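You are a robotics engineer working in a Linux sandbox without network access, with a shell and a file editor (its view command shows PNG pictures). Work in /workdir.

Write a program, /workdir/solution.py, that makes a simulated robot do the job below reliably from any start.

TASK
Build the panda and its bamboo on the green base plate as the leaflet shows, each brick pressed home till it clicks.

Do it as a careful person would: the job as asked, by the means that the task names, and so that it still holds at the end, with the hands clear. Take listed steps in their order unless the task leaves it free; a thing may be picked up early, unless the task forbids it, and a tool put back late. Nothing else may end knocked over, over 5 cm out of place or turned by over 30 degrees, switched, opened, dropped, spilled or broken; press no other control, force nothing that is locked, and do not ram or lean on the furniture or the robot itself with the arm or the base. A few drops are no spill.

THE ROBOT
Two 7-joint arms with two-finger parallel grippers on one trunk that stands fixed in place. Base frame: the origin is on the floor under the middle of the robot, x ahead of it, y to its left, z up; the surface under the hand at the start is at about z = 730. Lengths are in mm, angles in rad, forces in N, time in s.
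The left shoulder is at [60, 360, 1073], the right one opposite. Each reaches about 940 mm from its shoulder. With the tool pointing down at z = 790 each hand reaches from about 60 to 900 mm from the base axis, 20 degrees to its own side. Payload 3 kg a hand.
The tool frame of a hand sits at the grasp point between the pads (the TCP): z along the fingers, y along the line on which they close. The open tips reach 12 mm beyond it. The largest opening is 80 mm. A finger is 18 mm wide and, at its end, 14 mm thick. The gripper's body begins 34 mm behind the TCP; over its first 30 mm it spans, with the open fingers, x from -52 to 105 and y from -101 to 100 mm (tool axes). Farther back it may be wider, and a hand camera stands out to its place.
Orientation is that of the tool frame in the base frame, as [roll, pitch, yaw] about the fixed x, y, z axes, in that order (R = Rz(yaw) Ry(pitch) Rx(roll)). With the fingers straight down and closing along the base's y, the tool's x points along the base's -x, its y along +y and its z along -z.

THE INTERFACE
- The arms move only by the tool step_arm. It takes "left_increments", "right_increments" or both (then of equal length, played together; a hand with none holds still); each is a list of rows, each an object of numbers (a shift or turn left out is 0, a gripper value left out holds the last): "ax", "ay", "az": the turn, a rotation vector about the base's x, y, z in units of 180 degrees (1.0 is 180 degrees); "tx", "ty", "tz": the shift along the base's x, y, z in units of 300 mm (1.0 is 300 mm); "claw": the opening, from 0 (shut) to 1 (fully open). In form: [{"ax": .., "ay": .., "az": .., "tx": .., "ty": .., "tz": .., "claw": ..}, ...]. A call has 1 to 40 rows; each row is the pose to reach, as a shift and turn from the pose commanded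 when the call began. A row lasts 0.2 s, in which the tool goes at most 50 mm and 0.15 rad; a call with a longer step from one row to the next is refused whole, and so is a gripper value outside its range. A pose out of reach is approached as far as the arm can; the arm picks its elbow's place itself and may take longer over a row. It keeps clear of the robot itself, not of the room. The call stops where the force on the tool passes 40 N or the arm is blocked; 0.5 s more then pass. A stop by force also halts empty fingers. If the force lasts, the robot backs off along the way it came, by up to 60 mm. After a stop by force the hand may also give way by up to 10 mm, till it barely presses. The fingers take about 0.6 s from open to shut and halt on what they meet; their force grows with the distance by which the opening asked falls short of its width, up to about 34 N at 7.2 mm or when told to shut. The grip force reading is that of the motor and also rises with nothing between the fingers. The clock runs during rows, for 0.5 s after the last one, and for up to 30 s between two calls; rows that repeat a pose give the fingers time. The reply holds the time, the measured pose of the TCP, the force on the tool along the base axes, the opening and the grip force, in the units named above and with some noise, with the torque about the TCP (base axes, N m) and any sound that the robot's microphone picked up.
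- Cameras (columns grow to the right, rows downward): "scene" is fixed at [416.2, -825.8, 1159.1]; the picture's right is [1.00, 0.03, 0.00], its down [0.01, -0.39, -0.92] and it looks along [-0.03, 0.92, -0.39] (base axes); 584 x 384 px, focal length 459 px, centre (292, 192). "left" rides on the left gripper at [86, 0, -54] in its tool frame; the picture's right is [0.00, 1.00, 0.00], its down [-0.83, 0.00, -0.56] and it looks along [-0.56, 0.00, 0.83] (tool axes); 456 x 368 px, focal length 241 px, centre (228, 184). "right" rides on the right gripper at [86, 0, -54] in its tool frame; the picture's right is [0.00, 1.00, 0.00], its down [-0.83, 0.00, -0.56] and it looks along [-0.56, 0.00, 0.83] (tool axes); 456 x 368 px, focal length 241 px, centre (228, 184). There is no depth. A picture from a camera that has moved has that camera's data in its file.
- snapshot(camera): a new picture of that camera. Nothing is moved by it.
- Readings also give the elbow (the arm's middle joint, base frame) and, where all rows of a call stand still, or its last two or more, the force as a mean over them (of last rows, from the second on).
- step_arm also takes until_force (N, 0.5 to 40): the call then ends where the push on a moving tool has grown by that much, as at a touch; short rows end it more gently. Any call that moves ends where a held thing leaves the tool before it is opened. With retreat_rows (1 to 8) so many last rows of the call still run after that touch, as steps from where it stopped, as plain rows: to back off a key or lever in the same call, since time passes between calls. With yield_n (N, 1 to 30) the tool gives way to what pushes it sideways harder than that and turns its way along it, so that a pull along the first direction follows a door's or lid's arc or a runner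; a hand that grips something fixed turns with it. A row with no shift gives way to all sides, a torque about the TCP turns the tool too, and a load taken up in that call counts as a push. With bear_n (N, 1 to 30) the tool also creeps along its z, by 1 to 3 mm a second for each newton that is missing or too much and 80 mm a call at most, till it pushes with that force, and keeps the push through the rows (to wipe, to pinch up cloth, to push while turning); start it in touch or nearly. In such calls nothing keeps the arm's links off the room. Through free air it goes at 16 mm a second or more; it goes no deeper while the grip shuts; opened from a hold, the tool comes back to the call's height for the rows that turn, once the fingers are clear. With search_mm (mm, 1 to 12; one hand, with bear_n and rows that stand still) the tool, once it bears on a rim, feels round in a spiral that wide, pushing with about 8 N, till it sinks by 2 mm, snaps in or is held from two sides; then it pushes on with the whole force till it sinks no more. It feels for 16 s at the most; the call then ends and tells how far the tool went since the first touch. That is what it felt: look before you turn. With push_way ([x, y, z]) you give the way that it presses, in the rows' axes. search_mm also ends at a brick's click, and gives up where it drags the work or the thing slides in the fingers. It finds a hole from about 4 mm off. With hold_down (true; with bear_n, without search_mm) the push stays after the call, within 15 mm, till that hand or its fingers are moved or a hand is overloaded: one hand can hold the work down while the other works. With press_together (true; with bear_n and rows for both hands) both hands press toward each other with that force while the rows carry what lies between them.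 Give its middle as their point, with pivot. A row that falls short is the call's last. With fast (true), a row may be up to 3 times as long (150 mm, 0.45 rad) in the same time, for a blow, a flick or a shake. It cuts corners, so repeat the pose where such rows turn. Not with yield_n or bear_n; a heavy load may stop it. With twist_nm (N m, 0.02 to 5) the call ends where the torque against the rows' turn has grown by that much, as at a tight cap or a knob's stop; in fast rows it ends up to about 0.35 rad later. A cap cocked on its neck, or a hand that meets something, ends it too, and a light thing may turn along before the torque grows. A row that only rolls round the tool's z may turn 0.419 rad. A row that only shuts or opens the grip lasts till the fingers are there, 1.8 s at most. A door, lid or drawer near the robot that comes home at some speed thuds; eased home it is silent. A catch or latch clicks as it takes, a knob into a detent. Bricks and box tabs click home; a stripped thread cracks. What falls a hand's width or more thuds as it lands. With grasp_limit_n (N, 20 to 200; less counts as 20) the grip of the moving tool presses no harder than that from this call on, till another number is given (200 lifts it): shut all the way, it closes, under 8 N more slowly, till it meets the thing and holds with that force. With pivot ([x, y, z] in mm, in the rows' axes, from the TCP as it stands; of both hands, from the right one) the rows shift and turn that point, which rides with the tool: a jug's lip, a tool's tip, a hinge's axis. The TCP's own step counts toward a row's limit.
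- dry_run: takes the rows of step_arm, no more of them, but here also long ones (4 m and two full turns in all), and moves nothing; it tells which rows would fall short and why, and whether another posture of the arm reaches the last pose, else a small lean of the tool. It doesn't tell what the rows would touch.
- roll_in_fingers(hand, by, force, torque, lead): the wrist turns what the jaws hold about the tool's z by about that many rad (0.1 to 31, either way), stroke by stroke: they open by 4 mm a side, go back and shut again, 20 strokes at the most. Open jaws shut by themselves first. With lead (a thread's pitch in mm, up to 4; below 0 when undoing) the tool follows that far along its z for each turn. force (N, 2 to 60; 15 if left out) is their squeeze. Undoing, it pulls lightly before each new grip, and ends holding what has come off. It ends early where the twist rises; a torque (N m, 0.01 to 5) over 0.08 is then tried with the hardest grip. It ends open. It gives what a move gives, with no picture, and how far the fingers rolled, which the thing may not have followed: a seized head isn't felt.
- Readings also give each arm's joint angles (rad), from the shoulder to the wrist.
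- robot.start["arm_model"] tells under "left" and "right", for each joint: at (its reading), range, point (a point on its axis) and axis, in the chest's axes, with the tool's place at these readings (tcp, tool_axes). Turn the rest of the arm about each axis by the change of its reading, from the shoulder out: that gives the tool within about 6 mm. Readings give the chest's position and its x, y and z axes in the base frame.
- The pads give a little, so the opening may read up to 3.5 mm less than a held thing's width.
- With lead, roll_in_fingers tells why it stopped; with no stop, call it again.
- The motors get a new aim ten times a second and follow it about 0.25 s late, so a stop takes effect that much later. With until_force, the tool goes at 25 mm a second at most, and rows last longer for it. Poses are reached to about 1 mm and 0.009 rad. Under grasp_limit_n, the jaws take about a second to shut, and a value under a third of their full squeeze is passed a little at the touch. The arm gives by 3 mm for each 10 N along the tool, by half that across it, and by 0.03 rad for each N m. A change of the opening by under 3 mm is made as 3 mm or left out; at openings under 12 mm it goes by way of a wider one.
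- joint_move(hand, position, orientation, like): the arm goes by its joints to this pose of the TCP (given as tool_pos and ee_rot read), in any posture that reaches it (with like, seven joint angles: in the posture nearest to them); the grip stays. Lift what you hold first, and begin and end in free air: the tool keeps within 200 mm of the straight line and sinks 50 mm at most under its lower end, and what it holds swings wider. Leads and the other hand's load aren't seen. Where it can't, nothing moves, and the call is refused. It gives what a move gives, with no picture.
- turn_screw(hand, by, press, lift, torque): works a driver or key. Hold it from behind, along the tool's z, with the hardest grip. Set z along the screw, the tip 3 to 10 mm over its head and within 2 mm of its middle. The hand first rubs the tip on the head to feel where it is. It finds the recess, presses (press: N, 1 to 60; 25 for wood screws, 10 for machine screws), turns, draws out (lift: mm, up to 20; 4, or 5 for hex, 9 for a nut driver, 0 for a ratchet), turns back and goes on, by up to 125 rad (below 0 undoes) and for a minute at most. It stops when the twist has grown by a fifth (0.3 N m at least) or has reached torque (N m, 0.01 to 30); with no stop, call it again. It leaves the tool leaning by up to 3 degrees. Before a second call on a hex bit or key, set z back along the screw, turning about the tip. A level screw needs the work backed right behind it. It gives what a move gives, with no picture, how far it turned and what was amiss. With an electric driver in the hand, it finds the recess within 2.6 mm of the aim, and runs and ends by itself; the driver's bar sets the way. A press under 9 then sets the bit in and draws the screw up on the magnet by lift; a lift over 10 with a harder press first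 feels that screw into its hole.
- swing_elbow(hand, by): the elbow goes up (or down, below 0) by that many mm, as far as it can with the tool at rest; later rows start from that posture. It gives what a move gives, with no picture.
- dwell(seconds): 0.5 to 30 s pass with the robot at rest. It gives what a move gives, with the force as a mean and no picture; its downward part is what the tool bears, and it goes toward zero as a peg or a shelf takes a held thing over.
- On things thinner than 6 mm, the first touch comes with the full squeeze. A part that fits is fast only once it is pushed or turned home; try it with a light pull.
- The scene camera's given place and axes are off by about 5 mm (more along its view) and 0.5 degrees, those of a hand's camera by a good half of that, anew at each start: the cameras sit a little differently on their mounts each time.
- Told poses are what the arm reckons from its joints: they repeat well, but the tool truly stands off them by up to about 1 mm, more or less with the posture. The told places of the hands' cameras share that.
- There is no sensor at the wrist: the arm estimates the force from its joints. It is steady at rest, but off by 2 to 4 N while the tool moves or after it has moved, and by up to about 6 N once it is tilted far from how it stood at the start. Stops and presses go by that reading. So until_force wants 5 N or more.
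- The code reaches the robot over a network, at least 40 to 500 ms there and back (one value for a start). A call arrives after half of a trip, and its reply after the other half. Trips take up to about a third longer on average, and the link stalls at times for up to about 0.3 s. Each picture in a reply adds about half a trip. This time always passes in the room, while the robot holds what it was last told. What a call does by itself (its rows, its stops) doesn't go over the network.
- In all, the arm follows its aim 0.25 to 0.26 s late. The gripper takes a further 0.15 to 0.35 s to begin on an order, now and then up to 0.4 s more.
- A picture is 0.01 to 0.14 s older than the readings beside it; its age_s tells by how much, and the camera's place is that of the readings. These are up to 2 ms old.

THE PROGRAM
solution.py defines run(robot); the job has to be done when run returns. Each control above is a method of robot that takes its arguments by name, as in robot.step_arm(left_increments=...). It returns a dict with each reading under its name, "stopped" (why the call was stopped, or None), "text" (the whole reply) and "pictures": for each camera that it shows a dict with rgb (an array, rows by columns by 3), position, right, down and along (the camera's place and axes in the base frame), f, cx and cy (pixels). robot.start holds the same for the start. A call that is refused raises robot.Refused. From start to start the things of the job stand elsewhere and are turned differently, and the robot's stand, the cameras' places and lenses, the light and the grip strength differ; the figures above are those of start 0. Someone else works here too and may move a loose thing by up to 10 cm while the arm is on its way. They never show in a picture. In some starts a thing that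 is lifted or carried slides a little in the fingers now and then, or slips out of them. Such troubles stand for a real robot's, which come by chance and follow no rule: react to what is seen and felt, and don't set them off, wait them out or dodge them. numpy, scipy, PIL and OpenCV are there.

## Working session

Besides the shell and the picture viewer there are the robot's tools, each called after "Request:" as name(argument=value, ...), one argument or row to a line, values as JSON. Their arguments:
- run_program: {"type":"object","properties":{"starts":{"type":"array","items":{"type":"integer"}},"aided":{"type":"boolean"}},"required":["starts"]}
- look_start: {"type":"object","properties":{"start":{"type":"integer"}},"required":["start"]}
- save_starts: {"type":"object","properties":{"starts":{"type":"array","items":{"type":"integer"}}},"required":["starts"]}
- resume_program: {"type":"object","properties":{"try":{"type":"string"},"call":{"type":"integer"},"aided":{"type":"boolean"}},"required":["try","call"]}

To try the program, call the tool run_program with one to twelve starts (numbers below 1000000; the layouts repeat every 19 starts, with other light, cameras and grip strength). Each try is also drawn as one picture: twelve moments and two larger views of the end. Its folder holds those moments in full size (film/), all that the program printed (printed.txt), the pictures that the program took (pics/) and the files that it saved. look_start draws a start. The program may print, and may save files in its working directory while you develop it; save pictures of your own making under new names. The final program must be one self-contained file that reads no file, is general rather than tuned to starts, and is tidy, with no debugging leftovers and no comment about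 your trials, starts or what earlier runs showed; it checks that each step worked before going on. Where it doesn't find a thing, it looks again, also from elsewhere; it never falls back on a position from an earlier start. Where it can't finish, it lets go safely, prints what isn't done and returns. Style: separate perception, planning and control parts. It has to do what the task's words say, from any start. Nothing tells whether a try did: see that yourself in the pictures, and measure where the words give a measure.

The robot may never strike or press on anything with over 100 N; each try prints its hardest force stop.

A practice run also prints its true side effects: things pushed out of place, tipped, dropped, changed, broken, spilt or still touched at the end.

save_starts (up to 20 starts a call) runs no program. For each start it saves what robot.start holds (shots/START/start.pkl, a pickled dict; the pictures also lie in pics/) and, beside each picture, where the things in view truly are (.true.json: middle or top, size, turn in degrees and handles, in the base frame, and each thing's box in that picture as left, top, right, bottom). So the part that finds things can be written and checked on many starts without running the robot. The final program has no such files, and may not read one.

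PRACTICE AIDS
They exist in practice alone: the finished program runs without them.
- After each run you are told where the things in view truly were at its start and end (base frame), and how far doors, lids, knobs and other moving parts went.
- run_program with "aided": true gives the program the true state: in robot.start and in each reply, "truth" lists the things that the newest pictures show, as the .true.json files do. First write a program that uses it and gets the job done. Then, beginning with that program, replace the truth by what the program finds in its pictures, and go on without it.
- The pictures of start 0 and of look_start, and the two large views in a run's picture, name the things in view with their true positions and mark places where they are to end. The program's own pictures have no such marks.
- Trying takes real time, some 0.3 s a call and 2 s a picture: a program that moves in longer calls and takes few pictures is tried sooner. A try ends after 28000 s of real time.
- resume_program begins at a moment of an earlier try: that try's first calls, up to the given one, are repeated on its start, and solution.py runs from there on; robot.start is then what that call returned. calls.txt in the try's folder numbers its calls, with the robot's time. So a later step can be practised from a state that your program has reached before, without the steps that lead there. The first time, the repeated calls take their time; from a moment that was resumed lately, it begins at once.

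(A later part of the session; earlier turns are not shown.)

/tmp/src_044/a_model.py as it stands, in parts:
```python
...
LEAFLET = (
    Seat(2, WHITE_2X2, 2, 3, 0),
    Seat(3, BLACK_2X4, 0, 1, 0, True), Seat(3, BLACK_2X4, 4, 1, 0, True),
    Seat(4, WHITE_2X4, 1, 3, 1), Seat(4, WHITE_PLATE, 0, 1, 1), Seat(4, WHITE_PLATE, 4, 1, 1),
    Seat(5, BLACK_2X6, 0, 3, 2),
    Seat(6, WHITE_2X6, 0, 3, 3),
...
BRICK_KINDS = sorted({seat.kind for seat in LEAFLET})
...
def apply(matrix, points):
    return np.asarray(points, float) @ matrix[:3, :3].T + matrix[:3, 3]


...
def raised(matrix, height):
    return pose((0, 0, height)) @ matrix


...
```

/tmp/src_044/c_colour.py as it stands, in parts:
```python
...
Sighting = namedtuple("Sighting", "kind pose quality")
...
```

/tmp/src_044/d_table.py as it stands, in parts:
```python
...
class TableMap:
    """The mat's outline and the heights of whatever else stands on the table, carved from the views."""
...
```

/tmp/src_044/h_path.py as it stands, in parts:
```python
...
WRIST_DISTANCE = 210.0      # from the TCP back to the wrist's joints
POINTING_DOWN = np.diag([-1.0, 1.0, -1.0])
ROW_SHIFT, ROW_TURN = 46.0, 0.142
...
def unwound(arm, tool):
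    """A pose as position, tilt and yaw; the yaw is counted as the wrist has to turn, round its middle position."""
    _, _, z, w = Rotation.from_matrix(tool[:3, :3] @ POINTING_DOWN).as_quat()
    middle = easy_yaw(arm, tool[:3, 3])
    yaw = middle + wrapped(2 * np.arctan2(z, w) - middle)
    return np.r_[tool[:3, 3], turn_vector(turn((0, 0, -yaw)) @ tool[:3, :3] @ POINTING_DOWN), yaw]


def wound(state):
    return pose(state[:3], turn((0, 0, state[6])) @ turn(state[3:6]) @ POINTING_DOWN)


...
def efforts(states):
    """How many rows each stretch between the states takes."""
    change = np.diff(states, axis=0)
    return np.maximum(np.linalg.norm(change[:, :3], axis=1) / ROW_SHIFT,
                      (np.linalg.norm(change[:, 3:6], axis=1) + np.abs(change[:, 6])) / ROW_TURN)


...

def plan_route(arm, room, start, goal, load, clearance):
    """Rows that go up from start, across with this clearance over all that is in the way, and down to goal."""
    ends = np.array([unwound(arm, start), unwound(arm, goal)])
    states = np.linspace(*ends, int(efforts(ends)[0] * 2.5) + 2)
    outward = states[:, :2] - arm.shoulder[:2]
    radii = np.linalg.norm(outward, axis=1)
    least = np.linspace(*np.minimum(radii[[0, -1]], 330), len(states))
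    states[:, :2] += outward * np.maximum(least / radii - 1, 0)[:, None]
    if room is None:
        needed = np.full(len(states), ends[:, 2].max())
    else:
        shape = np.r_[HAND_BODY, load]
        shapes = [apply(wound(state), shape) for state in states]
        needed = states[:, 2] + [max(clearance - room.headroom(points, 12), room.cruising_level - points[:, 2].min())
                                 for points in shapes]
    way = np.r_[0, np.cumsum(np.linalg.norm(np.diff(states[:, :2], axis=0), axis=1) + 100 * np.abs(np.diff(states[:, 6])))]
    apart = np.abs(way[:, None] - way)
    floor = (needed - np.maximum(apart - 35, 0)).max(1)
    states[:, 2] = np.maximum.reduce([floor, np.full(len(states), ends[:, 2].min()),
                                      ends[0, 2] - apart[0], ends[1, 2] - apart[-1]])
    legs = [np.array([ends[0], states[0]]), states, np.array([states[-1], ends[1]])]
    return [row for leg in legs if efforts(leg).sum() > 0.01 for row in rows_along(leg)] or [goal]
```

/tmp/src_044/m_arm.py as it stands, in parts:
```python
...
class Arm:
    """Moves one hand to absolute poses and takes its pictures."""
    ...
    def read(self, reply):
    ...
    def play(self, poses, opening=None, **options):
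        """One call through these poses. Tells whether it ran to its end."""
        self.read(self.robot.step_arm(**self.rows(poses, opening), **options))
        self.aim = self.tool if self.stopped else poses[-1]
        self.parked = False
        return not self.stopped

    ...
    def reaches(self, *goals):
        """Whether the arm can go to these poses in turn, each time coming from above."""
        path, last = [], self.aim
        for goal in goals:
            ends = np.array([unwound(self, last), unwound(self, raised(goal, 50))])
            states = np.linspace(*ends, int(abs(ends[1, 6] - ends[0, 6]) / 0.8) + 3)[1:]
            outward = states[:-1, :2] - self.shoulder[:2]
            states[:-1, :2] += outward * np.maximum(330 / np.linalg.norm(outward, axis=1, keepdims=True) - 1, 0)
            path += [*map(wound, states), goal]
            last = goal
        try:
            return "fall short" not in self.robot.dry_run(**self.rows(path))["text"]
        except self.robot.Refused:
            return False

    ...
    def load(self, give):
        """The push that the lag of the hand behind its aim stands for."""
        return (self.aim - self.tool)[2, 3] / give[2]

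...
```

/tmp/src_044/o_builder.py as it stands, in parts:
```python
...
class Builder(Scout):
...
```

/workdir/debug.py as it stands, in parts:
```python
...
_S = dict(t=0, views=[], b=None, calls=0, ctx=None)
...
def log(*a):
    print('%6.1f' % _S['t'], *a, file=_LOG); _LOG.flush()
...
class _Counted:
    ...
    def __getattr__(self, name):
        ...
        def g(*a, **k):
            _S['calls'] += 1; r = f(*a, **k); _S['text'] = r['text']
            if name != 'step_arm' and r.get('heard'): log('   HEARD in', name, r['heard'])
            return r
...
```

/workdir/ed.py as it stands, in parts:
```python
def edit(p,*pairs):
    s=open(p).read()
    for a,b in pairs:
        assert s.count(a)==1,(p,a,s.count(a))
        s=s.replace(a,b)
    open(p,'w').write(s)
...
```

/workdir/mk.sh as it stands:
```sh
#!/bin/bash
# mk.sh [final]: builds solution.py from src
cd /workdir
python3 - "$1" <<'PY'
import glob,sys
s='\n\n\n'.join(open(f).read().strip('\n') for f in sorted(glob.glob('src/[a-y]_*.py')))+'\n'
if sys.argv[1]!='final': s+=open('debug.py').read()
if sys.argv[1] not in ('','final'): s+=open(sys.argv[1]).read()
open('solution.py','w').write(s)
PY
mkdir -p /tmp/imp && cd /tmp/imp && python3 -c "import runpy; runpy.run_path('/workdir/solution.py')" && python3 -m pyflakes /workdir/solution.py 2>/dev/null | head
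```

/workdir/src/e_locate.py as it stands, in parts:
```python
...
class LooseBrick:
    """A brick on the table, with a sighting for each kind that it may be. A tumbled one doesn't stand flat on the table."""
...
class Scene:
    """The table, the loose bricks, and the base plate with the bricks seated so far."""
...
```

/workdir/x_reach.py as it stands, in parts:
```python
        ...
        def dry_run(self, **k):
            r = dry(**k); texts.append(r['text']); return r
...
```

```bash
cd /workdir; cat > solution.py <<'E'
import numpy as np
def show(t,r): print('---',t); print(r['text'][:900])
def run(robot):
    s=robot.start
    print(s['text'][:1200])
    print(s['left_joint angles'], s['left_elbow'])
    try: print(s['arm_model']['left']['range'])
    except Exception as e: print('no model',e)
    up=[dict(tz=25/300)]
    show('dry up',robot.dry_run(left_increments=up))
    r=robot.step_arm(left_increments=up); show('up',r)
    for n,d in dict(out=dict(tx=.1),back=dict(tx=-.1),left=dict(ty=.1),right=dict(ty=-.1),down=dict(tz=-.05),yaw=dict(az=.04),yawm=dict(az=-.04),p=dict(ay=.04),pm=dict(ay=-.04)).items():
        print(n,robot.dry_run(left_increments=[d])['text'][:260])
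E
sed -n 215,227p runs/045_start220/calls.txt
```

```text
215 425.0 s step_arm
216 427.0 s step_arm
217 427.3 s dry_run
218 431.2 s step_arm
219 431.5 s snapshot
220 433.6 s step_arm
221 436.6 s step_arm
222 438.3 s step_arm
223 439.3 s step_arm
224 440.7 s step_arm
225 441.2 s dry_run
226 444.8 s step_arm
227 446.2 s step_arm
```

Request:
resume_program(
  try="045_start220",
  call=226,
)

```text
start 220: the program ran to its end; ended at 449 s after 11 calls; force stops 0; side effects: none; picture: runs/046_start220/film.png
truly, at the start (base frame, mm): green base plate middle [405.0, 86.0, 741.0], turned 91.0 degrees; white two-by-two brick middle [258.0, 516.0, 748.0], turned 55.0 degrees; black two-by-four brick middle [571.0, 181.0, 748.0], turned -6.0 degrees; black two-by-four brick middle [556.0, -2.0, 748.0], turned -106.0 degrees; white two-by-two building plate middle [492.0, 209.0, 741.0], turned -112.0 degrees; white two-by-two building plate middle [428.0, 376.0, 741.0], turned -65.0 degrees; white two-by-four brick middle [524.0, 500.0, 748.0], turned -30.0 degrees; black two-by-six brick middle [432.0, -62.0, 748.0], turned -116.0 degrees; white two-by-six brick middle [361.0, -209.0, 748.0], turned 178.0 degrees; white two-by-two brick middle [445.0, -279.0, 748.0], turned 20.0 degrees; black one-by-two brick middle [258.0, 422.0, 748.0], turned -73.0 degrees; white one-by-two brick middle [293.0, 201.0, 748.0], turned -137.0 degrees; white one-by-two brick middle [240.0, 383.0, 748.0], turned 180.0 degrees; white two-by-six brick middle [539.0, -243.0, 748.0], turned 157.0 degrees; black two-by-two brick middle [601.0, 75.0, 746.0], turned -56.0 degrees; black two-by-two brick middle [451.0, 504.0, 748.0], turned -33.0 degrees
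truly, at the end (base frame, mm): green base plate middle [402.0, 89.0, 741.0], turned 91.0 degrees; white two-by-two brick middle [387.0, 57.0, 831.0], turned 91.0 degrees; black two-by-four brick middle [402.0, 89.0, 754.0], turned 1.0 degrees; black two-by-four brick middle [404.0, 25.0, 754.0], turned 1.0 degrees; white two-by-two building plate middle [420.0, 25.0, 767.0], turned -89.0 degrees; white two-by-two building plate middle [418.0, 89.0, 767.0], turned -89.0 degrees; white two-by-four brick middle [387.0, 56.0, 773.0], turned -89.0 degrees; black two-by-six brick middle [387.0, 56.0, 793.0], turned -89.0 degrees; white two-by-six brick middle [387.0, 56.0, 812.0], turned 91.0 degrees; black one-by-two brick middle [258.0, 422.0, 748.0], turned -73.0 degrees; white two-by-six brick middle [539.0, -243.0, 748.0], turned 157.0 degrees; black two-by-two brick middle [601.0, 75.0, 746.0], turned -56.0 degrees; black two-by-two brick middle [451.0, 504.0, 748.0], turned -33.0 degrees; green two-by-two brick middle [600.0, -123.0, 746.0], turned 141.0 degrees; yellow two-by-two brick middle [351.0, 430.0, 748.0], turned -180.0 degrees; green two-by-two brick middle [366.0, -294.0, 748.0], turned 0.0 degrees
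right_wrist_force: [-0.1, -1.2, 0.0]
right_moment: [0.15, -0.01, -0.01]
right_gripper_width: 0.0
right_grasp_force: 22.9
right_joint angles: [0.07, -0.646, -0.478, 2.731, -0.323, 1.023, -0.157]
right_elbow: [-68.9, -407.0, 1368.8]
left joints allow a turn about the tool's z of: [0.0, -2.094]
chest position: [0.0, -0.2, 1073.0]
chest axes: [[1.0, 0.0001, 0.0], [-0.0001, 1.0, 0.0001], [0.0, -0.0001, 1.0]]
[2.47, -0.031, -2.166, 3.037, -0.264, 0.129, -0.002] [145.9, 341.0, 1387.0]
[[-2.86234, 2.86234], [-1.72788, 1.72788], [-2.86234, 2.86234], [0.10472, 3.03687], [-2.86234, 2.86234], [-0.57596, 3.12414], [-3.64774, 2.07694]]
--- dry up
left hand would fall short: row 1 (row 1: joint 4 at its end (1 is at the shoulder); short by 25.0 mm and 0.0 rad; another posture of the arm reaches the last pose)
--- up
time: 446.1
left_tool_pos: [320.9, 253.6, 802.0]
left_ee_rot: [-3.14, -0.038, 2.571]
left_wrist_force: [1.0, -1.1, 1.6]
left_moment: [0.24, 0.01, 0.0]
left_gripper_width: 43.2
left_grasp_force: 0.2
left_joint angles: [2.471, -0.031, -2.166, 3.037, -0.267, 0.129, 0.0]
left_elbow: [145.9, 341.0, 1387.0]
left hand out of reach, approached as far as the arm can: row 1 (row 1: joint 4 at its end (1 is at the shoulder); short by 25.0 mm and 0.0 rad)
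right_tool_pos: [379.6, -499.8, 1029.7]
right_ee_rot: [3.136, 0.003, -3.135]
right_wrist_force: [0.1, -0.9, 0.1]
right_moment: [0.12, 0.02, -0.01]
right_gripper_width: 0.0
right_grasp_force: 23.7
right_joint angles: [0.07, -0.646, -0.478, 2.731, -0.323, 1.023, -0.157]
right_elbow: [-68.9, -407.0, 1368.8]
left joints allow a turn about the tool's z of: [0.0, -2.094]
chest position: [0.0, -0.1, 1073.0]
chest axes: [[1.0, 0.0, 0.0], [0.0, 1.0, 0.0], [
out every row is in reach
back left hand would fall short: row 1 (row 1: the arm would meet the robot's body; short by 30.0 mm and 0.0 rad; another posture of the arm reaches the last pose)
left left hand would fall short: row 1 (row 1: the arm would meet the robot's body; short by 30.0 mm and 0.0 rad; another posture of the arm reaches the last pose)
right every row is in reach
down left hand would fall short: row 1 (row 1: the arm would meet the robot's body; short by 15.0 mm and 0.0 rad; another posture of the arm reaches the last pose)
yaw every row is in reach
yawm every row is in reach
p every row is in reach
pm left hand would fall short: row 1 (row 1: the arm would meet the robot's body; short by 0.0 mm and 0.122 rad; another posture of the arm reaches the last pose)
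```

```bash
cd /workdir; ./lg 045_start227 | grep " build \|== seat\|SEARCH\|STOP" | awk '{ if ($0 ~ /== seat|SEARCH|STOP/) print; else { match($0,/\[([^ ]+) ([^ ]+)/,m); if (m[1]^2+m[2]^2>9) print } }' | cut -c1-150; ./lg 045_start227 13 13 200
```

```text
 231.6 == seat 0 white 2x2 cpu 67 02:41:36 call 107
 304.9 == seat 1 black 2x4 cpu 71 02:42:52 call 133
 329.9 == seat 2 black 2x4 cpu 72 02:43:25 call 146
 355.6 STOP stopped in row 12 (left hand): the force on the tool passed its limit at 40 N (the readings are from after the stop); the commanded pose i
 360.4 == seat 3 white 2x4 cpu 73 02:44:10 call 162
 384.8 == seat 4 white 2x2 plate cpu 75 02:44:43 call 175
 421.9 == seat 5 white 2x2 plate cpu 76 02:45:34 call 194
 459.3 == seat 6 black 2x6 cpu 77 02:46:25 call 214
 484.7 == seat 7 white 2x6 cpu 78 02:46:55 call 228
 539.0 == seat 8 white 2x2 cpu 80 02:48:15 call 255
 564.5 == seat 9 black 1x2 cpu 81 02:48:47 call 268
 590.4 == seat 10 black 1x2 cpu 82 02:49:22 call 283
 645.0 == seat 11 white 1x2 cpu 85 02:50:33 call 308
 689.4 == seat 12 white 1x2 cpu 86 02:51:33 call 333
 716.0 == seat 13 white 2x6 cpu 88 02:52:08 call 346
 749.2 #71 build 0.56 [-3.3 2.2 0 -0.7 0.8 -2.2]
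 841.9 == seat 14 black 2x2 cpu 95 02:56:01 call 407
 869.8 == seat 15 black 2x2 cpu 97 02:56:50 call 420
 895.2 == seat 16 green 2x2 cpu 98 02:57:36 call 433
 928.8 == seat 17 orange 2x2 cpu 99 02:58:31 call 450
 965.4 == seat 18 green 2x2 cpu 100 02:59:31 call 466
1033.2 == seat 19 end 2x2 x
 716.0 == seat 13 white 2x6 cpu 88 02:52:08 call 346
 716.0 move left white 2x6 RELOCATE [627.7 -283.7 758.6] w 32.0 lean 21 up [0 0 1]
 721.3 #69 identify white 2x6 -> [628.7 -285.4 736.8] [-0.3 0.1 0.1 -0.5 0.3 -3.7]
 725.4 feel 7 free
 727.5 laying [0 0 1] True lean 21 [0 -0 10]
 734.1 feel 5 touch
 737.4 move left white 2x6 direct [477.4 -3.5 755.9] w 32.0 lean 0 up [0 0 1]
 740.0 #70 identify white 2x6 -> [479 -4.7 736.5] [1.6 -1.2 0.1 -0.7 -0.5 -2 ]
 744.0 feel 7 free
 749.2 #71 held 0.65 [0 0.6 -0.2 1.1 -0.3 0.3]
 749.2 #71 build 0.56 [-3.3 2.2 0 -0.7 0.8 -2.2]
 752.4 feel 7 free rel [-0 0.3 9.2] [0.1 -0.7 1.1]
 755.7 feel 27.0 touch rel [-0.1 0.1 0.9] [1.1 -1.7 2.1]
 755.7 #72 held 0.66 [0.2 -0 -1.5 1 -0.2 0.6]
 758.1 #73 build 0.43 [-0.5 -2.4 1.4 -0.6 1.2 3.7]
 758.1 #73 HANGS True
 761.4 feel 8 touch rel [1.7 -3.1 1.3] [1.3 -2.7 -2.1]
 769.5 feel 5 touch
 771.7 ramp [-3 0.2 22.1]
 775.6 HEARD pop, click
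 775.6 text ['heard: pop, click']
 775.6 bear [-1.3 -1.3 31.2]
 777.4 knead 30.0 h 0.3 [0.8 -0.5 0 ] lean 0
 781.0 feel 5 touch
 783.2 ramp [-2.9 -1.9 21.1]
 787.0 bear [0.5 -1.8 31.5]
 788.8 knead 30.0 h 0.2 [0.4 0.1 0 ] lean 0
 792.5 feel 5 touch
 794.7 ramp [0.7 -0.5 20.8]
 798.5 bear [-2.6 3 30.5]
 800.3 knead 30.0 h 0.2 [-0.7 0.3 0 ] lean 0
 800.3 tipheight 0.2 13 0 owed 1
 803.6 #74 build 0.57 [-0 0.6 0.3 -2.5 1.8 0.5]
 803.6 #74 LEAN [0 0]
 810.7 feel 5 touch
 813.0 ramp [0 0.5 19 ]
 816.9 bear [-1.3 -1 30.5]
 818.7 knead 30.0 h 0.4 [-0.8 0.2 0 ] lean 0
 822.5 feel 5 touch
 824.7 ramp [2.9 0.4 19 ]
 828.5 bear [0.7 0.4 32.8]
 830.2 knead 30.0 h 0.3 [-0.5 -0.1 0 ] lean 0
 833.9 feel 5 touch
 836.1 ramp [-2.7 1.8 21 ]
 840.1 bear [-3.9 1.3 30.3]
 841.9 knead 30.0 h 0.4 [-0.4 -0.4 0 ] lean 0
 841.9 tipheight 0.4 13 0 owed 1
```

```bash
cd /workdir; cat > t.py <<'E'
from ed import *
edit('src/h_path.py',
('''POINTING_DOWN = np.diag''','''FREE_RADIUS = 330.0         # nearer to its shoulder, a hand can't take every orientation
POINTING_DOWN = np.diag'''),
('''def plan_route(arm, room, start, goal, load, clearance):
    """Rows that go up from start, across with this clearance over all that is in the way, and down to goal."""
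    ends = np.array([unwound(arm, start), unwound(arm, goal)])
    states = np.linspace(*ends, int(efforts(ends)[0] * 2.5) + 2)
    outward = states[:, :2] - arm.shoulder[:2]
    radii = np.linalg.norm(outward, axis=1)
    least = np.linspace(*np.minimum(radii[[0, -1]], 330), len(states))
    states[:, :2] += outward * np.maximum(least / radii - 1, 0)[:, None]
''','''def states_between(first, last):
    return np.linspace(first, last, int(efforts(np.array([first, last]))[0] * 2.5) + 2)


def held_off(arm, states):
    """The states, moved straight outward where the hand or its wrist is too near the shoulder."""
    wrists = np.array([apply(wound(state), (0, 0, -WRIST_DISTANCE)) for state in states])
    outward, moved = states[:, :2] - arm.shoulder[:2], states.copy()
    radii, wrist_radii = np.linalg.norm([outward, wrists[:, :2] - arm.shoulder[:2]], axis=2)
    moved[:, :2] += outward * (np.maximum(FREE_RADIUS - np.minimum(radii, wrist_radii), 0) / radii)[:, None]
    return moved


def plan_route(arm, room, start, goal, load, clearance):
    """Rows that go up from start, across with this clearance over all that is in the way, and down to goal."""
    ends = np.array([unwound(arm, start), unwound(arm, goal)])
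    states = states_between(*ends)
    if efforts(ends)[0] > 1.5:
        states = held_off(arm, states)
        states = np.r_[states_between(ends[0], states[0])[:-1], states, states_between(states[-1], ends[1])[1:]]
'''))
edit('src/m_arm.py',
('''            states = np.linspace(*ends, int(abs(ends[1, 6] - ends[0, 6]) / 0.8) + 3)[1:]
            outward = states[:-1, :2] - self.shoulder[:2]
            states[:-1, :2] += outward * np.maximum(330 / np.linalg.norm(outward, axis=1, keepdims=True) - 1, 0)
            path += [*map(wound, states), goal]
''','''            states = held_off(self, np.linspace(*ends, int(abs(ends[1, 6] - ends[0, 6]) / 0.8) + 3))
            path += [*map(wound, states), raised(goal, 50), goal]
'''))
edit('debug.py',
('''            if name != 'step_arm' and r.get('heard')''','''            if name == 'step_arm' and 'out of reach' in r['text']: log('   REACH', [l for l in r['text'].split('\\n') if 'out of reach' in l][0][:400].replace('out of reach, approached as far as the arm can', '').replace(' (1 is at the shoulder)', ''))
            if name != 'step_arm' and r.get('heard')'''))
E
python3 t.py; ./mk.sh; cat res.py; grep -c SHORT runs/04[2345]*/log.txt | grep -v ":0"; grep -h SHORT runs/04[235]*/log.txt | sed 's/  */ /g' | head -40
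```

```text
#!/usr/bin/env python3
import sys,glob,pickle,base64,zlib,subprocess
run=glob.glob(f'/workdir/runs/{sys.argv[1]}*')[0]
st=pickle.load(open(f'{run}/state{sys.argv[2]}.pkl','rb')); st['table']=pickle.load(open(f'{run}/table.pkl','rb'))
blob=base64.b64encode(zlib.compress(pickle.dumps(st))).decode()
last=sys.argv[3] if len(sys.argv)>3 else 19
open('/workdir/x_res.py','w').write(f'''
import base64
_ST = pickle.loads(zlib.decompress(base64.b64decode("{blob}")))
def _restore(self, robot):
    _S['b'] = self; _S['calls'] = _ST['calls']; self.robot = robot = _Counted(robot); self.arms = []
    for d, tool, opening in zip(_ST['arms'], _ST['tools'], _ST['openings']):
        a = Arm.__new__(Arm); a.__dict__.update(d, robot=robot, kind=None, held=None, clicked=False, tool=tool, opening=opening); self.arms.append(a)
    sc = self.scene = Scene(); sc.level, sc.plate, sc.seats = _ST['level'], _ST['plate'], LEAFLET[:_ST['seats']]
    names = {{k.name: k for k in BRICK_KINDS}}
    sc.loose = [LooseBrick([Sighting(names[n], p, q) for n, p, q in x]) for x in _ST['loose']]
    t = sc.table = TableMap.__new__(TableMap); t.__dict__ = dict(_ST['table']); pickle.dump(_ST['table'], open('table.pkl', 'wb'))
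    t.places = t.ORIGIN + t.CELL * np.dstack(np.mgrid[:t.SHAPE[0], :t.SHAPE[1]])
Builder.__init__ = _restore
Builder.explore = lambda self: None
_fb2 = Builder.fit_brick
def _fb3(self, seat):
    if LEAFLET.index(seat) >= {last}: raise SystemExit('enough')
    if LEAFLET.index(seat) >= _ST['seats']: _fb2(self, seat)
Builder.fit_brick = _fb3
''')
subprocess.run(['/workdir/mk.sh','x_res.py'])
print('try',run.split('/')[-1],'call',st['calls'])
runs/044_start205/log.txt:9
runs/044_start215/log.txt:3
runs/045_start220/log.txt:18
 444.8 SHORT left [ 56.8 -169.6 -0.4 -37.3 -227.5 -841.7] [320.8 253.9 801.9]
 447.2 SHORT left [ 0.2 -0.2 -25. 1.7 -1.1 -1.1] [321. 253.7 801.9]
 449.2 SHORT left [ 57. -169.8 -0.4 -35.4 -227.8 -843. ] [321. 253.7 801.9]
 451.6 SHORT left [ 0. 0. -25. -0. -0. 0.] [321. 253.7 801.9]
 452.9 SHORT left [ -59. -246.3 -228.1 9.3 37.4 -570.5] [321. 253.7 801.9]
 453.9 SHORT left [-199. -226.3 -228.1 9.3 37.4 -570.5] [321. 253.7 801.9]
 456.1 SHORT left [ 0. 0. -25. -0. -0. 0.] [321. 253.7 801.9]
 457.4 SHORT left [ -59. -246.3 -228.1 9.3 37.4 -570.5] [321. 253.7 801.9]
 458.4 SHORT left [-199. -226.3 -228.1 9.3 37.4 -570.5] [321. 253.7 801.9]
 460.7 SHORT left [ 0. 0. -25. -0. -0. 0.] [321. 253.7 801.9]
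 462.1 SHORT left [ -59. -246.3 -228.1 9.3 37.4 -570.5] [321. 253.7 801.9]
 463.0 SHORT left [-199. -226.3 -228.1 9.3 37.4 -570.5] [321. 253.7 801.9]
 465.4 SHORT left [ 0. 0. -25. -0. -0. 0.] [321. 253.7 801.9]
 466.7 SHORT left [ -59. -246.3 -228.1 9.3 37.4 -570.5] [321. 253.7 801.9]
 467.7 SHORT left [-199. -226.3 -228.1 9.3 37.4 -570.5] [321. 253.7 801.9]
 469.6 SHORT left [ 0. 0. -25. -0. -0. 0.] [321. 253.7 801.9]
 470.9 SHORT left [ -59. -246.3 -228.1 9.3 37.4 -570.5] [321. 253.7 801.9]
 471.9 SHORT left [-199. -226.3 -228.1 9.3 37.4 -570.5] [321. 253.7 801.9]
```

```bash
cd /workdir; for r in 205 215; do grep -B3 -m3 SHORT runs/044_start$r/log.txt | sed 's/  */ /g' | cut -c1-200; echo; done
cat > t.py <<'E'
import pickle,base64,zlib
run='runs/045_start220'
st=pickle.load(open(f'{run}/state9.pkl','rb')); st['table']=pickle.load(open(f'{run}/table.pkl','rb'))
blob=base64.b64encode(zlib.compress(pickle.dumps(st))).decode()
open('x_res.py','w').write(f'''
import base64
_ST = pickle.loads(zlib.decompress(base64.b64decode("{blob}")))
def _restore(self, robot):
    _S['b'] = self; _S['calls'] = _ST['calls']; self.robot = robot = _Counted(robot); self.arms = []; self.sounds = []
    self.setbacks = (Setback, robot.Refused, np.linalg.LinAlgError)
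    for d in _ST['arms']:
        a = Arm.__new__(Arm); a.__dict__.update(d, robot=robot, kind=None, held=None, sounds=self.sounds, height_error=0.0, bias=np.zeros(2), was_stopped=False); a.read(robot.start); a.aim = a.tool; self.arms.append(a)
    sc = self.scene = Scene(); sc.level, sc.plate, sc.seats = _ST['level'], _ST['plate'], LEAFLET[:_ST['seats']]
    names = {{k.name: k for k in BRICK_KINDS}}
    sc.loose = [LooseBrick([Sighting(names[n], p, q) for n, p, q in x]) for x in _ST['loose']]
    t = sc.table = TableMap.__new__(TableMap); t.__dict__ = dict(_ST['table']); pickle.dump(_ST['table'], open('table.pkl', 'wb'))
    t.places = t.ORIGIN + t.CELL * np.dstack(np.mgrid[:t.SHAPE[0], :t.SHAPE[1]])
    self.mislaid = None; self.upset = True; self.leaning = False; self.lean_allowed = 1.5; self.tried = []; self.fruitless = 0; self.counted = _ST['seats']; self.debt = 0
    self.arms[1].play([self.arms[1].aim]); self.arms[1].parked = False
Builder.__init__ = _restore
Builder.explore = lambda self: None
_fb2 = Builder.fill
def _fb3(self, seat):
    if LEAFLET.index(seat) >= 13: raise SystemExit('enough')
    if LEAFLET.index(seat) >= _ST['seats']: _fb2(self, seat)
Builder.fill = _fb3
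''')
E
python3 t.py; ./mk.sh x_res.py
```

```text
 408.9 strays white 2x6 brick [48, 49, 50] near [253.6 -34.2 762.3] 80 [246.7 -48.2 757.7]
 408.9 stray fit white 2x6 brick [246.7 -48.2 757.7] ('0.21', array([256.7, -61.7, 773.8]), 'z', array([-5.1, 5. , -7. ]))
 408.9 EXAMINE False False
 437.3 SHORT right [ -1. 5. -0.5 -165.5 -467.9 -1629.6] [ 268.6 -221.7 839.4]
--
 867.2 strays white 2x6 brick [104, 105, 106] near [254.3 -37. 762.6] 80 [251. -53. 760.2]
 867.2 stray fit white 2x6 brick [251. -53. 760.2] ('0.27', array([260.7, -42.1, 776.1]), 'z', array([-10. , 0.1, 0.2]))
 867.2 EXAMINE False False
 893.6 SHORT right [ -3.6 5.4 -0.1 -201.1 -504.6 -1706. ] [ 262.9 -222.8 839.6]
--
1028.1 unreachable left [(array([269.4, -32.4, 880.1]), -71, 6, 0.0)] row 5, 6 (row 5: the arm would meet the other arm; short by 9.0 mm and 0.122 rad; another posture of the arm reaches the l
1052.3 strays white 2x6 brick [123, 124, 125] near [253.7 -37.8 762.1] 80
1052.3 EXAMINE False False
1061.9 SHORT right [ -3.3 4.7 0.5 -198.3 -514.3 -1746.8] [ 260. -220.6 840.2]

1213.8 feel 5 touch left [-0.8 0.2 5. ] F [-1.5 -1.1 3.1] w 31.4
1214.9 fingers 40.4 40.3
1224.3 strays white 2x6 brick [123, 124] near [542.9 186.7 736.2] 230 [550.4 194.5 765.3] [492.5 139.5 742.7] [478. -25. 788.2]
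1228.0 SHORT left [ 0.7 -3.4 3.7 -15.5 7.7 0.9] [569.4 173.4 842.5]
--
1254.0 STOP stopped in row 4 (left hand): the force on the tool passed its limit at 46 N (the readings are from after the stop); the commanded pose is now the measured one
1254.0 SETBACK the left hand was stopped on its way
1254.8 fingers 80.0 79.9
1255.5 SHORT left [ 5.6 0.2 9.7 -7.4 -15.5 21.6] [557.8 182.9 862.1]
--
1712.5 feel 5 touch left [-0.4 0.1 4.4] F [0.1 0.4 3.8] w 31.1
1713.7 fingers 40.1 40.3
1723.0 strays white 2x6 brick [177, 178] near [524.9 187.1 736.2] 230 [534.2 195.7 765.6] [470.8 -26.8 784.2] [478. 139.7 742.2]
1726.7 SHORT left [ -0. -2.9 4.6 -16. 1. -2. ] [552.3 174.9 843.7]
```

Request:
resume_program(
  try="045_start220",
  call=226,
)

```text
start 220: the program crashed; ended at 598 s after 89 calls; force stops 0; side effects: none; picture: runs/047_start220/film.png
truly, at the start (base frame, mm): green base plate middle [405.0, 86.0, 741.0], turned 91.0 degrees; white two-by-two brick middle [258.0, 516.0, 748.0], turned 55.0 degrees; black two-by-four brick middle [571.0, 181.0, 748.0], turned -6.0 degrees; black two-by-four brick middle [556.0, -2.0, 748.0], turned -106.0 degrees; white two-by-two building plate middle [492.0, 209.0, 741.0], turned -112.0 degrees; white two-by-two building plate middle [428.0, 376.0, 741.0], turned -65.0 degrees; white two-by-four brick middle [524.0, 500.0, 748.0], turned -30.0 degrees; black two-by-six brick middle [432.0, -62.0, 748.0], turned -116.0 degrees; white two-by-six brick middle [361.0, -209.0, 748.0], turned 178.0 degrees; white two-by-two brick middle [445.0, -279.0, 748.0], turned 20.0 degrees; black one-by-two brick middle [258.0, 422.0, 748.0], turned -73.0 degrees; white one-by-two brick middle [293.0, 201.0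, 748.0], turned -137.0 degrees; white one-by-two brick middle [240.0, 383.0, 748.0], turned 180.0 degrees; white two-by-six brick middle [539.0, -243.0, 748.0], turned 157.0 degrees; black two-by-two brick middle [601.0, 75.0, 746.0], turned -56.0 degrees; black two-by-two brick middle [451.0, 504.0, 748.0], turned -33.0 degrees
truly, at the end (base frame, mm): green base plate middle [401.0, 91.0, 741.0], turned 91.0 degrees; black two-by-four brick middle [401.0, 91.0, 754.0], turned 1.0 degrees; black two-by-four brick middle [402.0, 27.0, 754.0], turned 1.0 degrees; white two-by-two building plate middle [418.0, 28.0, 767.0], turned -89.0 degrees; white two-by-two building plate middle [417.0, 92.0, 767.0], turned -89.0 degrees; black two-by-six brick middle [385.0, 59.0, 793.0], turned -89.0 degrees; white two-by-six brick middle [385.0, 59.0, 812.0], turned 91.0 degrees; black one-by-two brick middle [386.0, 35.0, 831.0], turned -179.0 degrees; black one-by-two brick middle [385.0, 83.0, 831.0], turned 1.0 degrees; white one-by-two brick middle [386.0, 19.0, 831.0], turned -179.0 degrees; white one-by-two brick middle [384.0, 99.0, 831.0], turned -179.0 degrees; white two-by-six brick middle [539.0, -243.0, 748.0], turned 157.0 degrees; black two-by-two brick middle [601.0, 75.0, 746.0], turned -56.0 degrees; black two-by-two brick middle [451.0, 504.0, 748.0], turned -33.0 degrees; green two-by-two brick middle [600.0, -123.0, 746.0], turned 141.0 degrees; yellow two-by-two brick middle [351.0, 430.0, 748.0], turned -180.0 degrees
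enough
```

```bash
cd /workdir; ./lg 047_start220 -1 19 260 | grep -v "feel\|held\|build\|lower_onto"
```

```text
 445.9 == seat 9 black 1x2 cpu 1 03:15:52 call 225
 447.2 REACH left hand : row 1 (row 1: joint 4 at its end; short by 25.0 mm and 0.0 rad)
 448.2 SHORT left [0.2 -0.3 -25 1.7 -1.1 -2.1] [320.9 253.6 802 ]
 448.2 move left black 1x2 direct [264 423.5 757.3] w 32.0 lean 15 up [0 0 1]
 453.2 #0 identify black 1x2 -> [258.4 422.5 735.9] [0.3 0.7 0.1 -0 0.1 22.7]
 473.3 == seat 10 black 1x2 cpu 2 03:16:23 call 240
 473.3 move left black 1x2 RELOCATE [296.7 85.6 755.3] w 16.0 lean 0 up [0 0 1]
 478.5 #2 identify black 1x2 -> [296.5 85.6 736 ] [-0.2 0 0.2 0 0.1 -15.6]
 483.6 laying [0 0 1] True lean 0 [-0 0 10]
 492.4 move left black 1x2 direct [476.5 -34.9 755.4] w 32.0 lean 0 up [0 0 1]
 496.7 #3 identify black 1x2 -> [477.4 -39.2 735.9] [-0.3 -0 0 0.1 0 5.6]
 521.3 ramp [-2.3 -1 13 ]
 524.9 bear [-0.2 3.9 18.9]
 526.5 knead 18.0 h 0.1 [-0.2 0.3 0 ] lean 0
 526.5 tipheight 0.1 10 0 owed 0
 526.5 == seat 11 white 1x2 cpu 5 03:17:30 call 270
 526.5 move left white 1x2 direct [296.9 197.7 755.3] w 32.0 lean 0 up [0 0 1]
 529.4 #6 identify white 1x2 -> [293.8 200.4 735.9] [-0 -0.6 0 -0 0 0.6]
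 548.4 == seat 12 white 1x2 cpu 6 03:17:57 call 283
 552.4 unreachable right [(array([240.2, 387.9, 755.3]), -31, 0, 3.5), (array([385.5, 100.5, 838.6]), -8, 0, 0.0)] : row 4, 5, 6, 7, 8 (row 4: the arm would meet the robot's body; short by 48.0 mm and 0.07 rad; another posture of the arm 
 552.4 unreachable right [(array([240.3, 386.6, 756.9]), -31, 12, 3.5), (array([385.5, 99.2, 840.2]), -8, 12, 0.0)] : row 4, 5, 6, 7, 8 (row 4: the arm would meet the robot's body; short by 46.0 mm and 0.07 rad; another posture of the arm 
 552.4 unreachable right [(array([240.3, 378.9, 755.3]), 149, 0, 4.4), (array([385.5, 100.5, 838.6]), -8, 0, 0.0)] : row 8, 9, 10, 11, 12 (row 8: the arm would meet the robot's body; short by 43.0 mm and 0.227 rad; another posture of the 
 552.4 unreachable right [(array([240.3, 377.3, 757.2]), 149, 15, 4.3), (array([385.5, 102.1, 840.5]), -9, 15, 0.0)] : row 8, 9, 10, 11, 12 (row 8: the arm would meet the robot's body; short by 46.0 mm and 0.262 rad; another posture of the 
 552.4 unreachable right [(array([240.2, 389.5, 757.2]), -31, 15, 5.2), (array([385.5, 102.1, 840.5]), -9, 15, 0.0)] : row 4, 5, 6, 7, 8 (row 4: the arm would meet the other arm; short by 55.0 mm and 0.087 rad; another posture of the arm re
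 552.4 unreachable right [(array([240.3, 380.2, 756.9]), 149, 12, 5.3), (array([385.5, 99.2, 840.2]), -8, 12, 0.0)] : row 8, 9, 10, 11, 12 (row 8: the arm would meet the robot's body; short by 34.0 mm and 0.175 rad; another posture of the 
 552.4 move left white 1x2 RELOCATE [242.8 383.4 757.9] w 16.0 lean 24 up [0 0 1]
 560.1 #8 identify white 1x2 -> [240.5 382.6 735.9] [0.2 -0.8 0.1 0 0.1 -9.1]
 565.2 laying [0 0 1] True lean 24 [-0 -0 10]
 575.2 move left white 1x2 direct [513.9 37.2 755.4] w 32.0 lean 0 up [0 0 1]
 580.6 #9 identify white 1x2 -> [513.6 31.4 736 ] [-0.2 -1.3 0.1 0.1 0 -7.8]
```

```bash
cd /workdir; ./mk.sh; cp -r src /tmp/src_048
```

```text
(no output)
```

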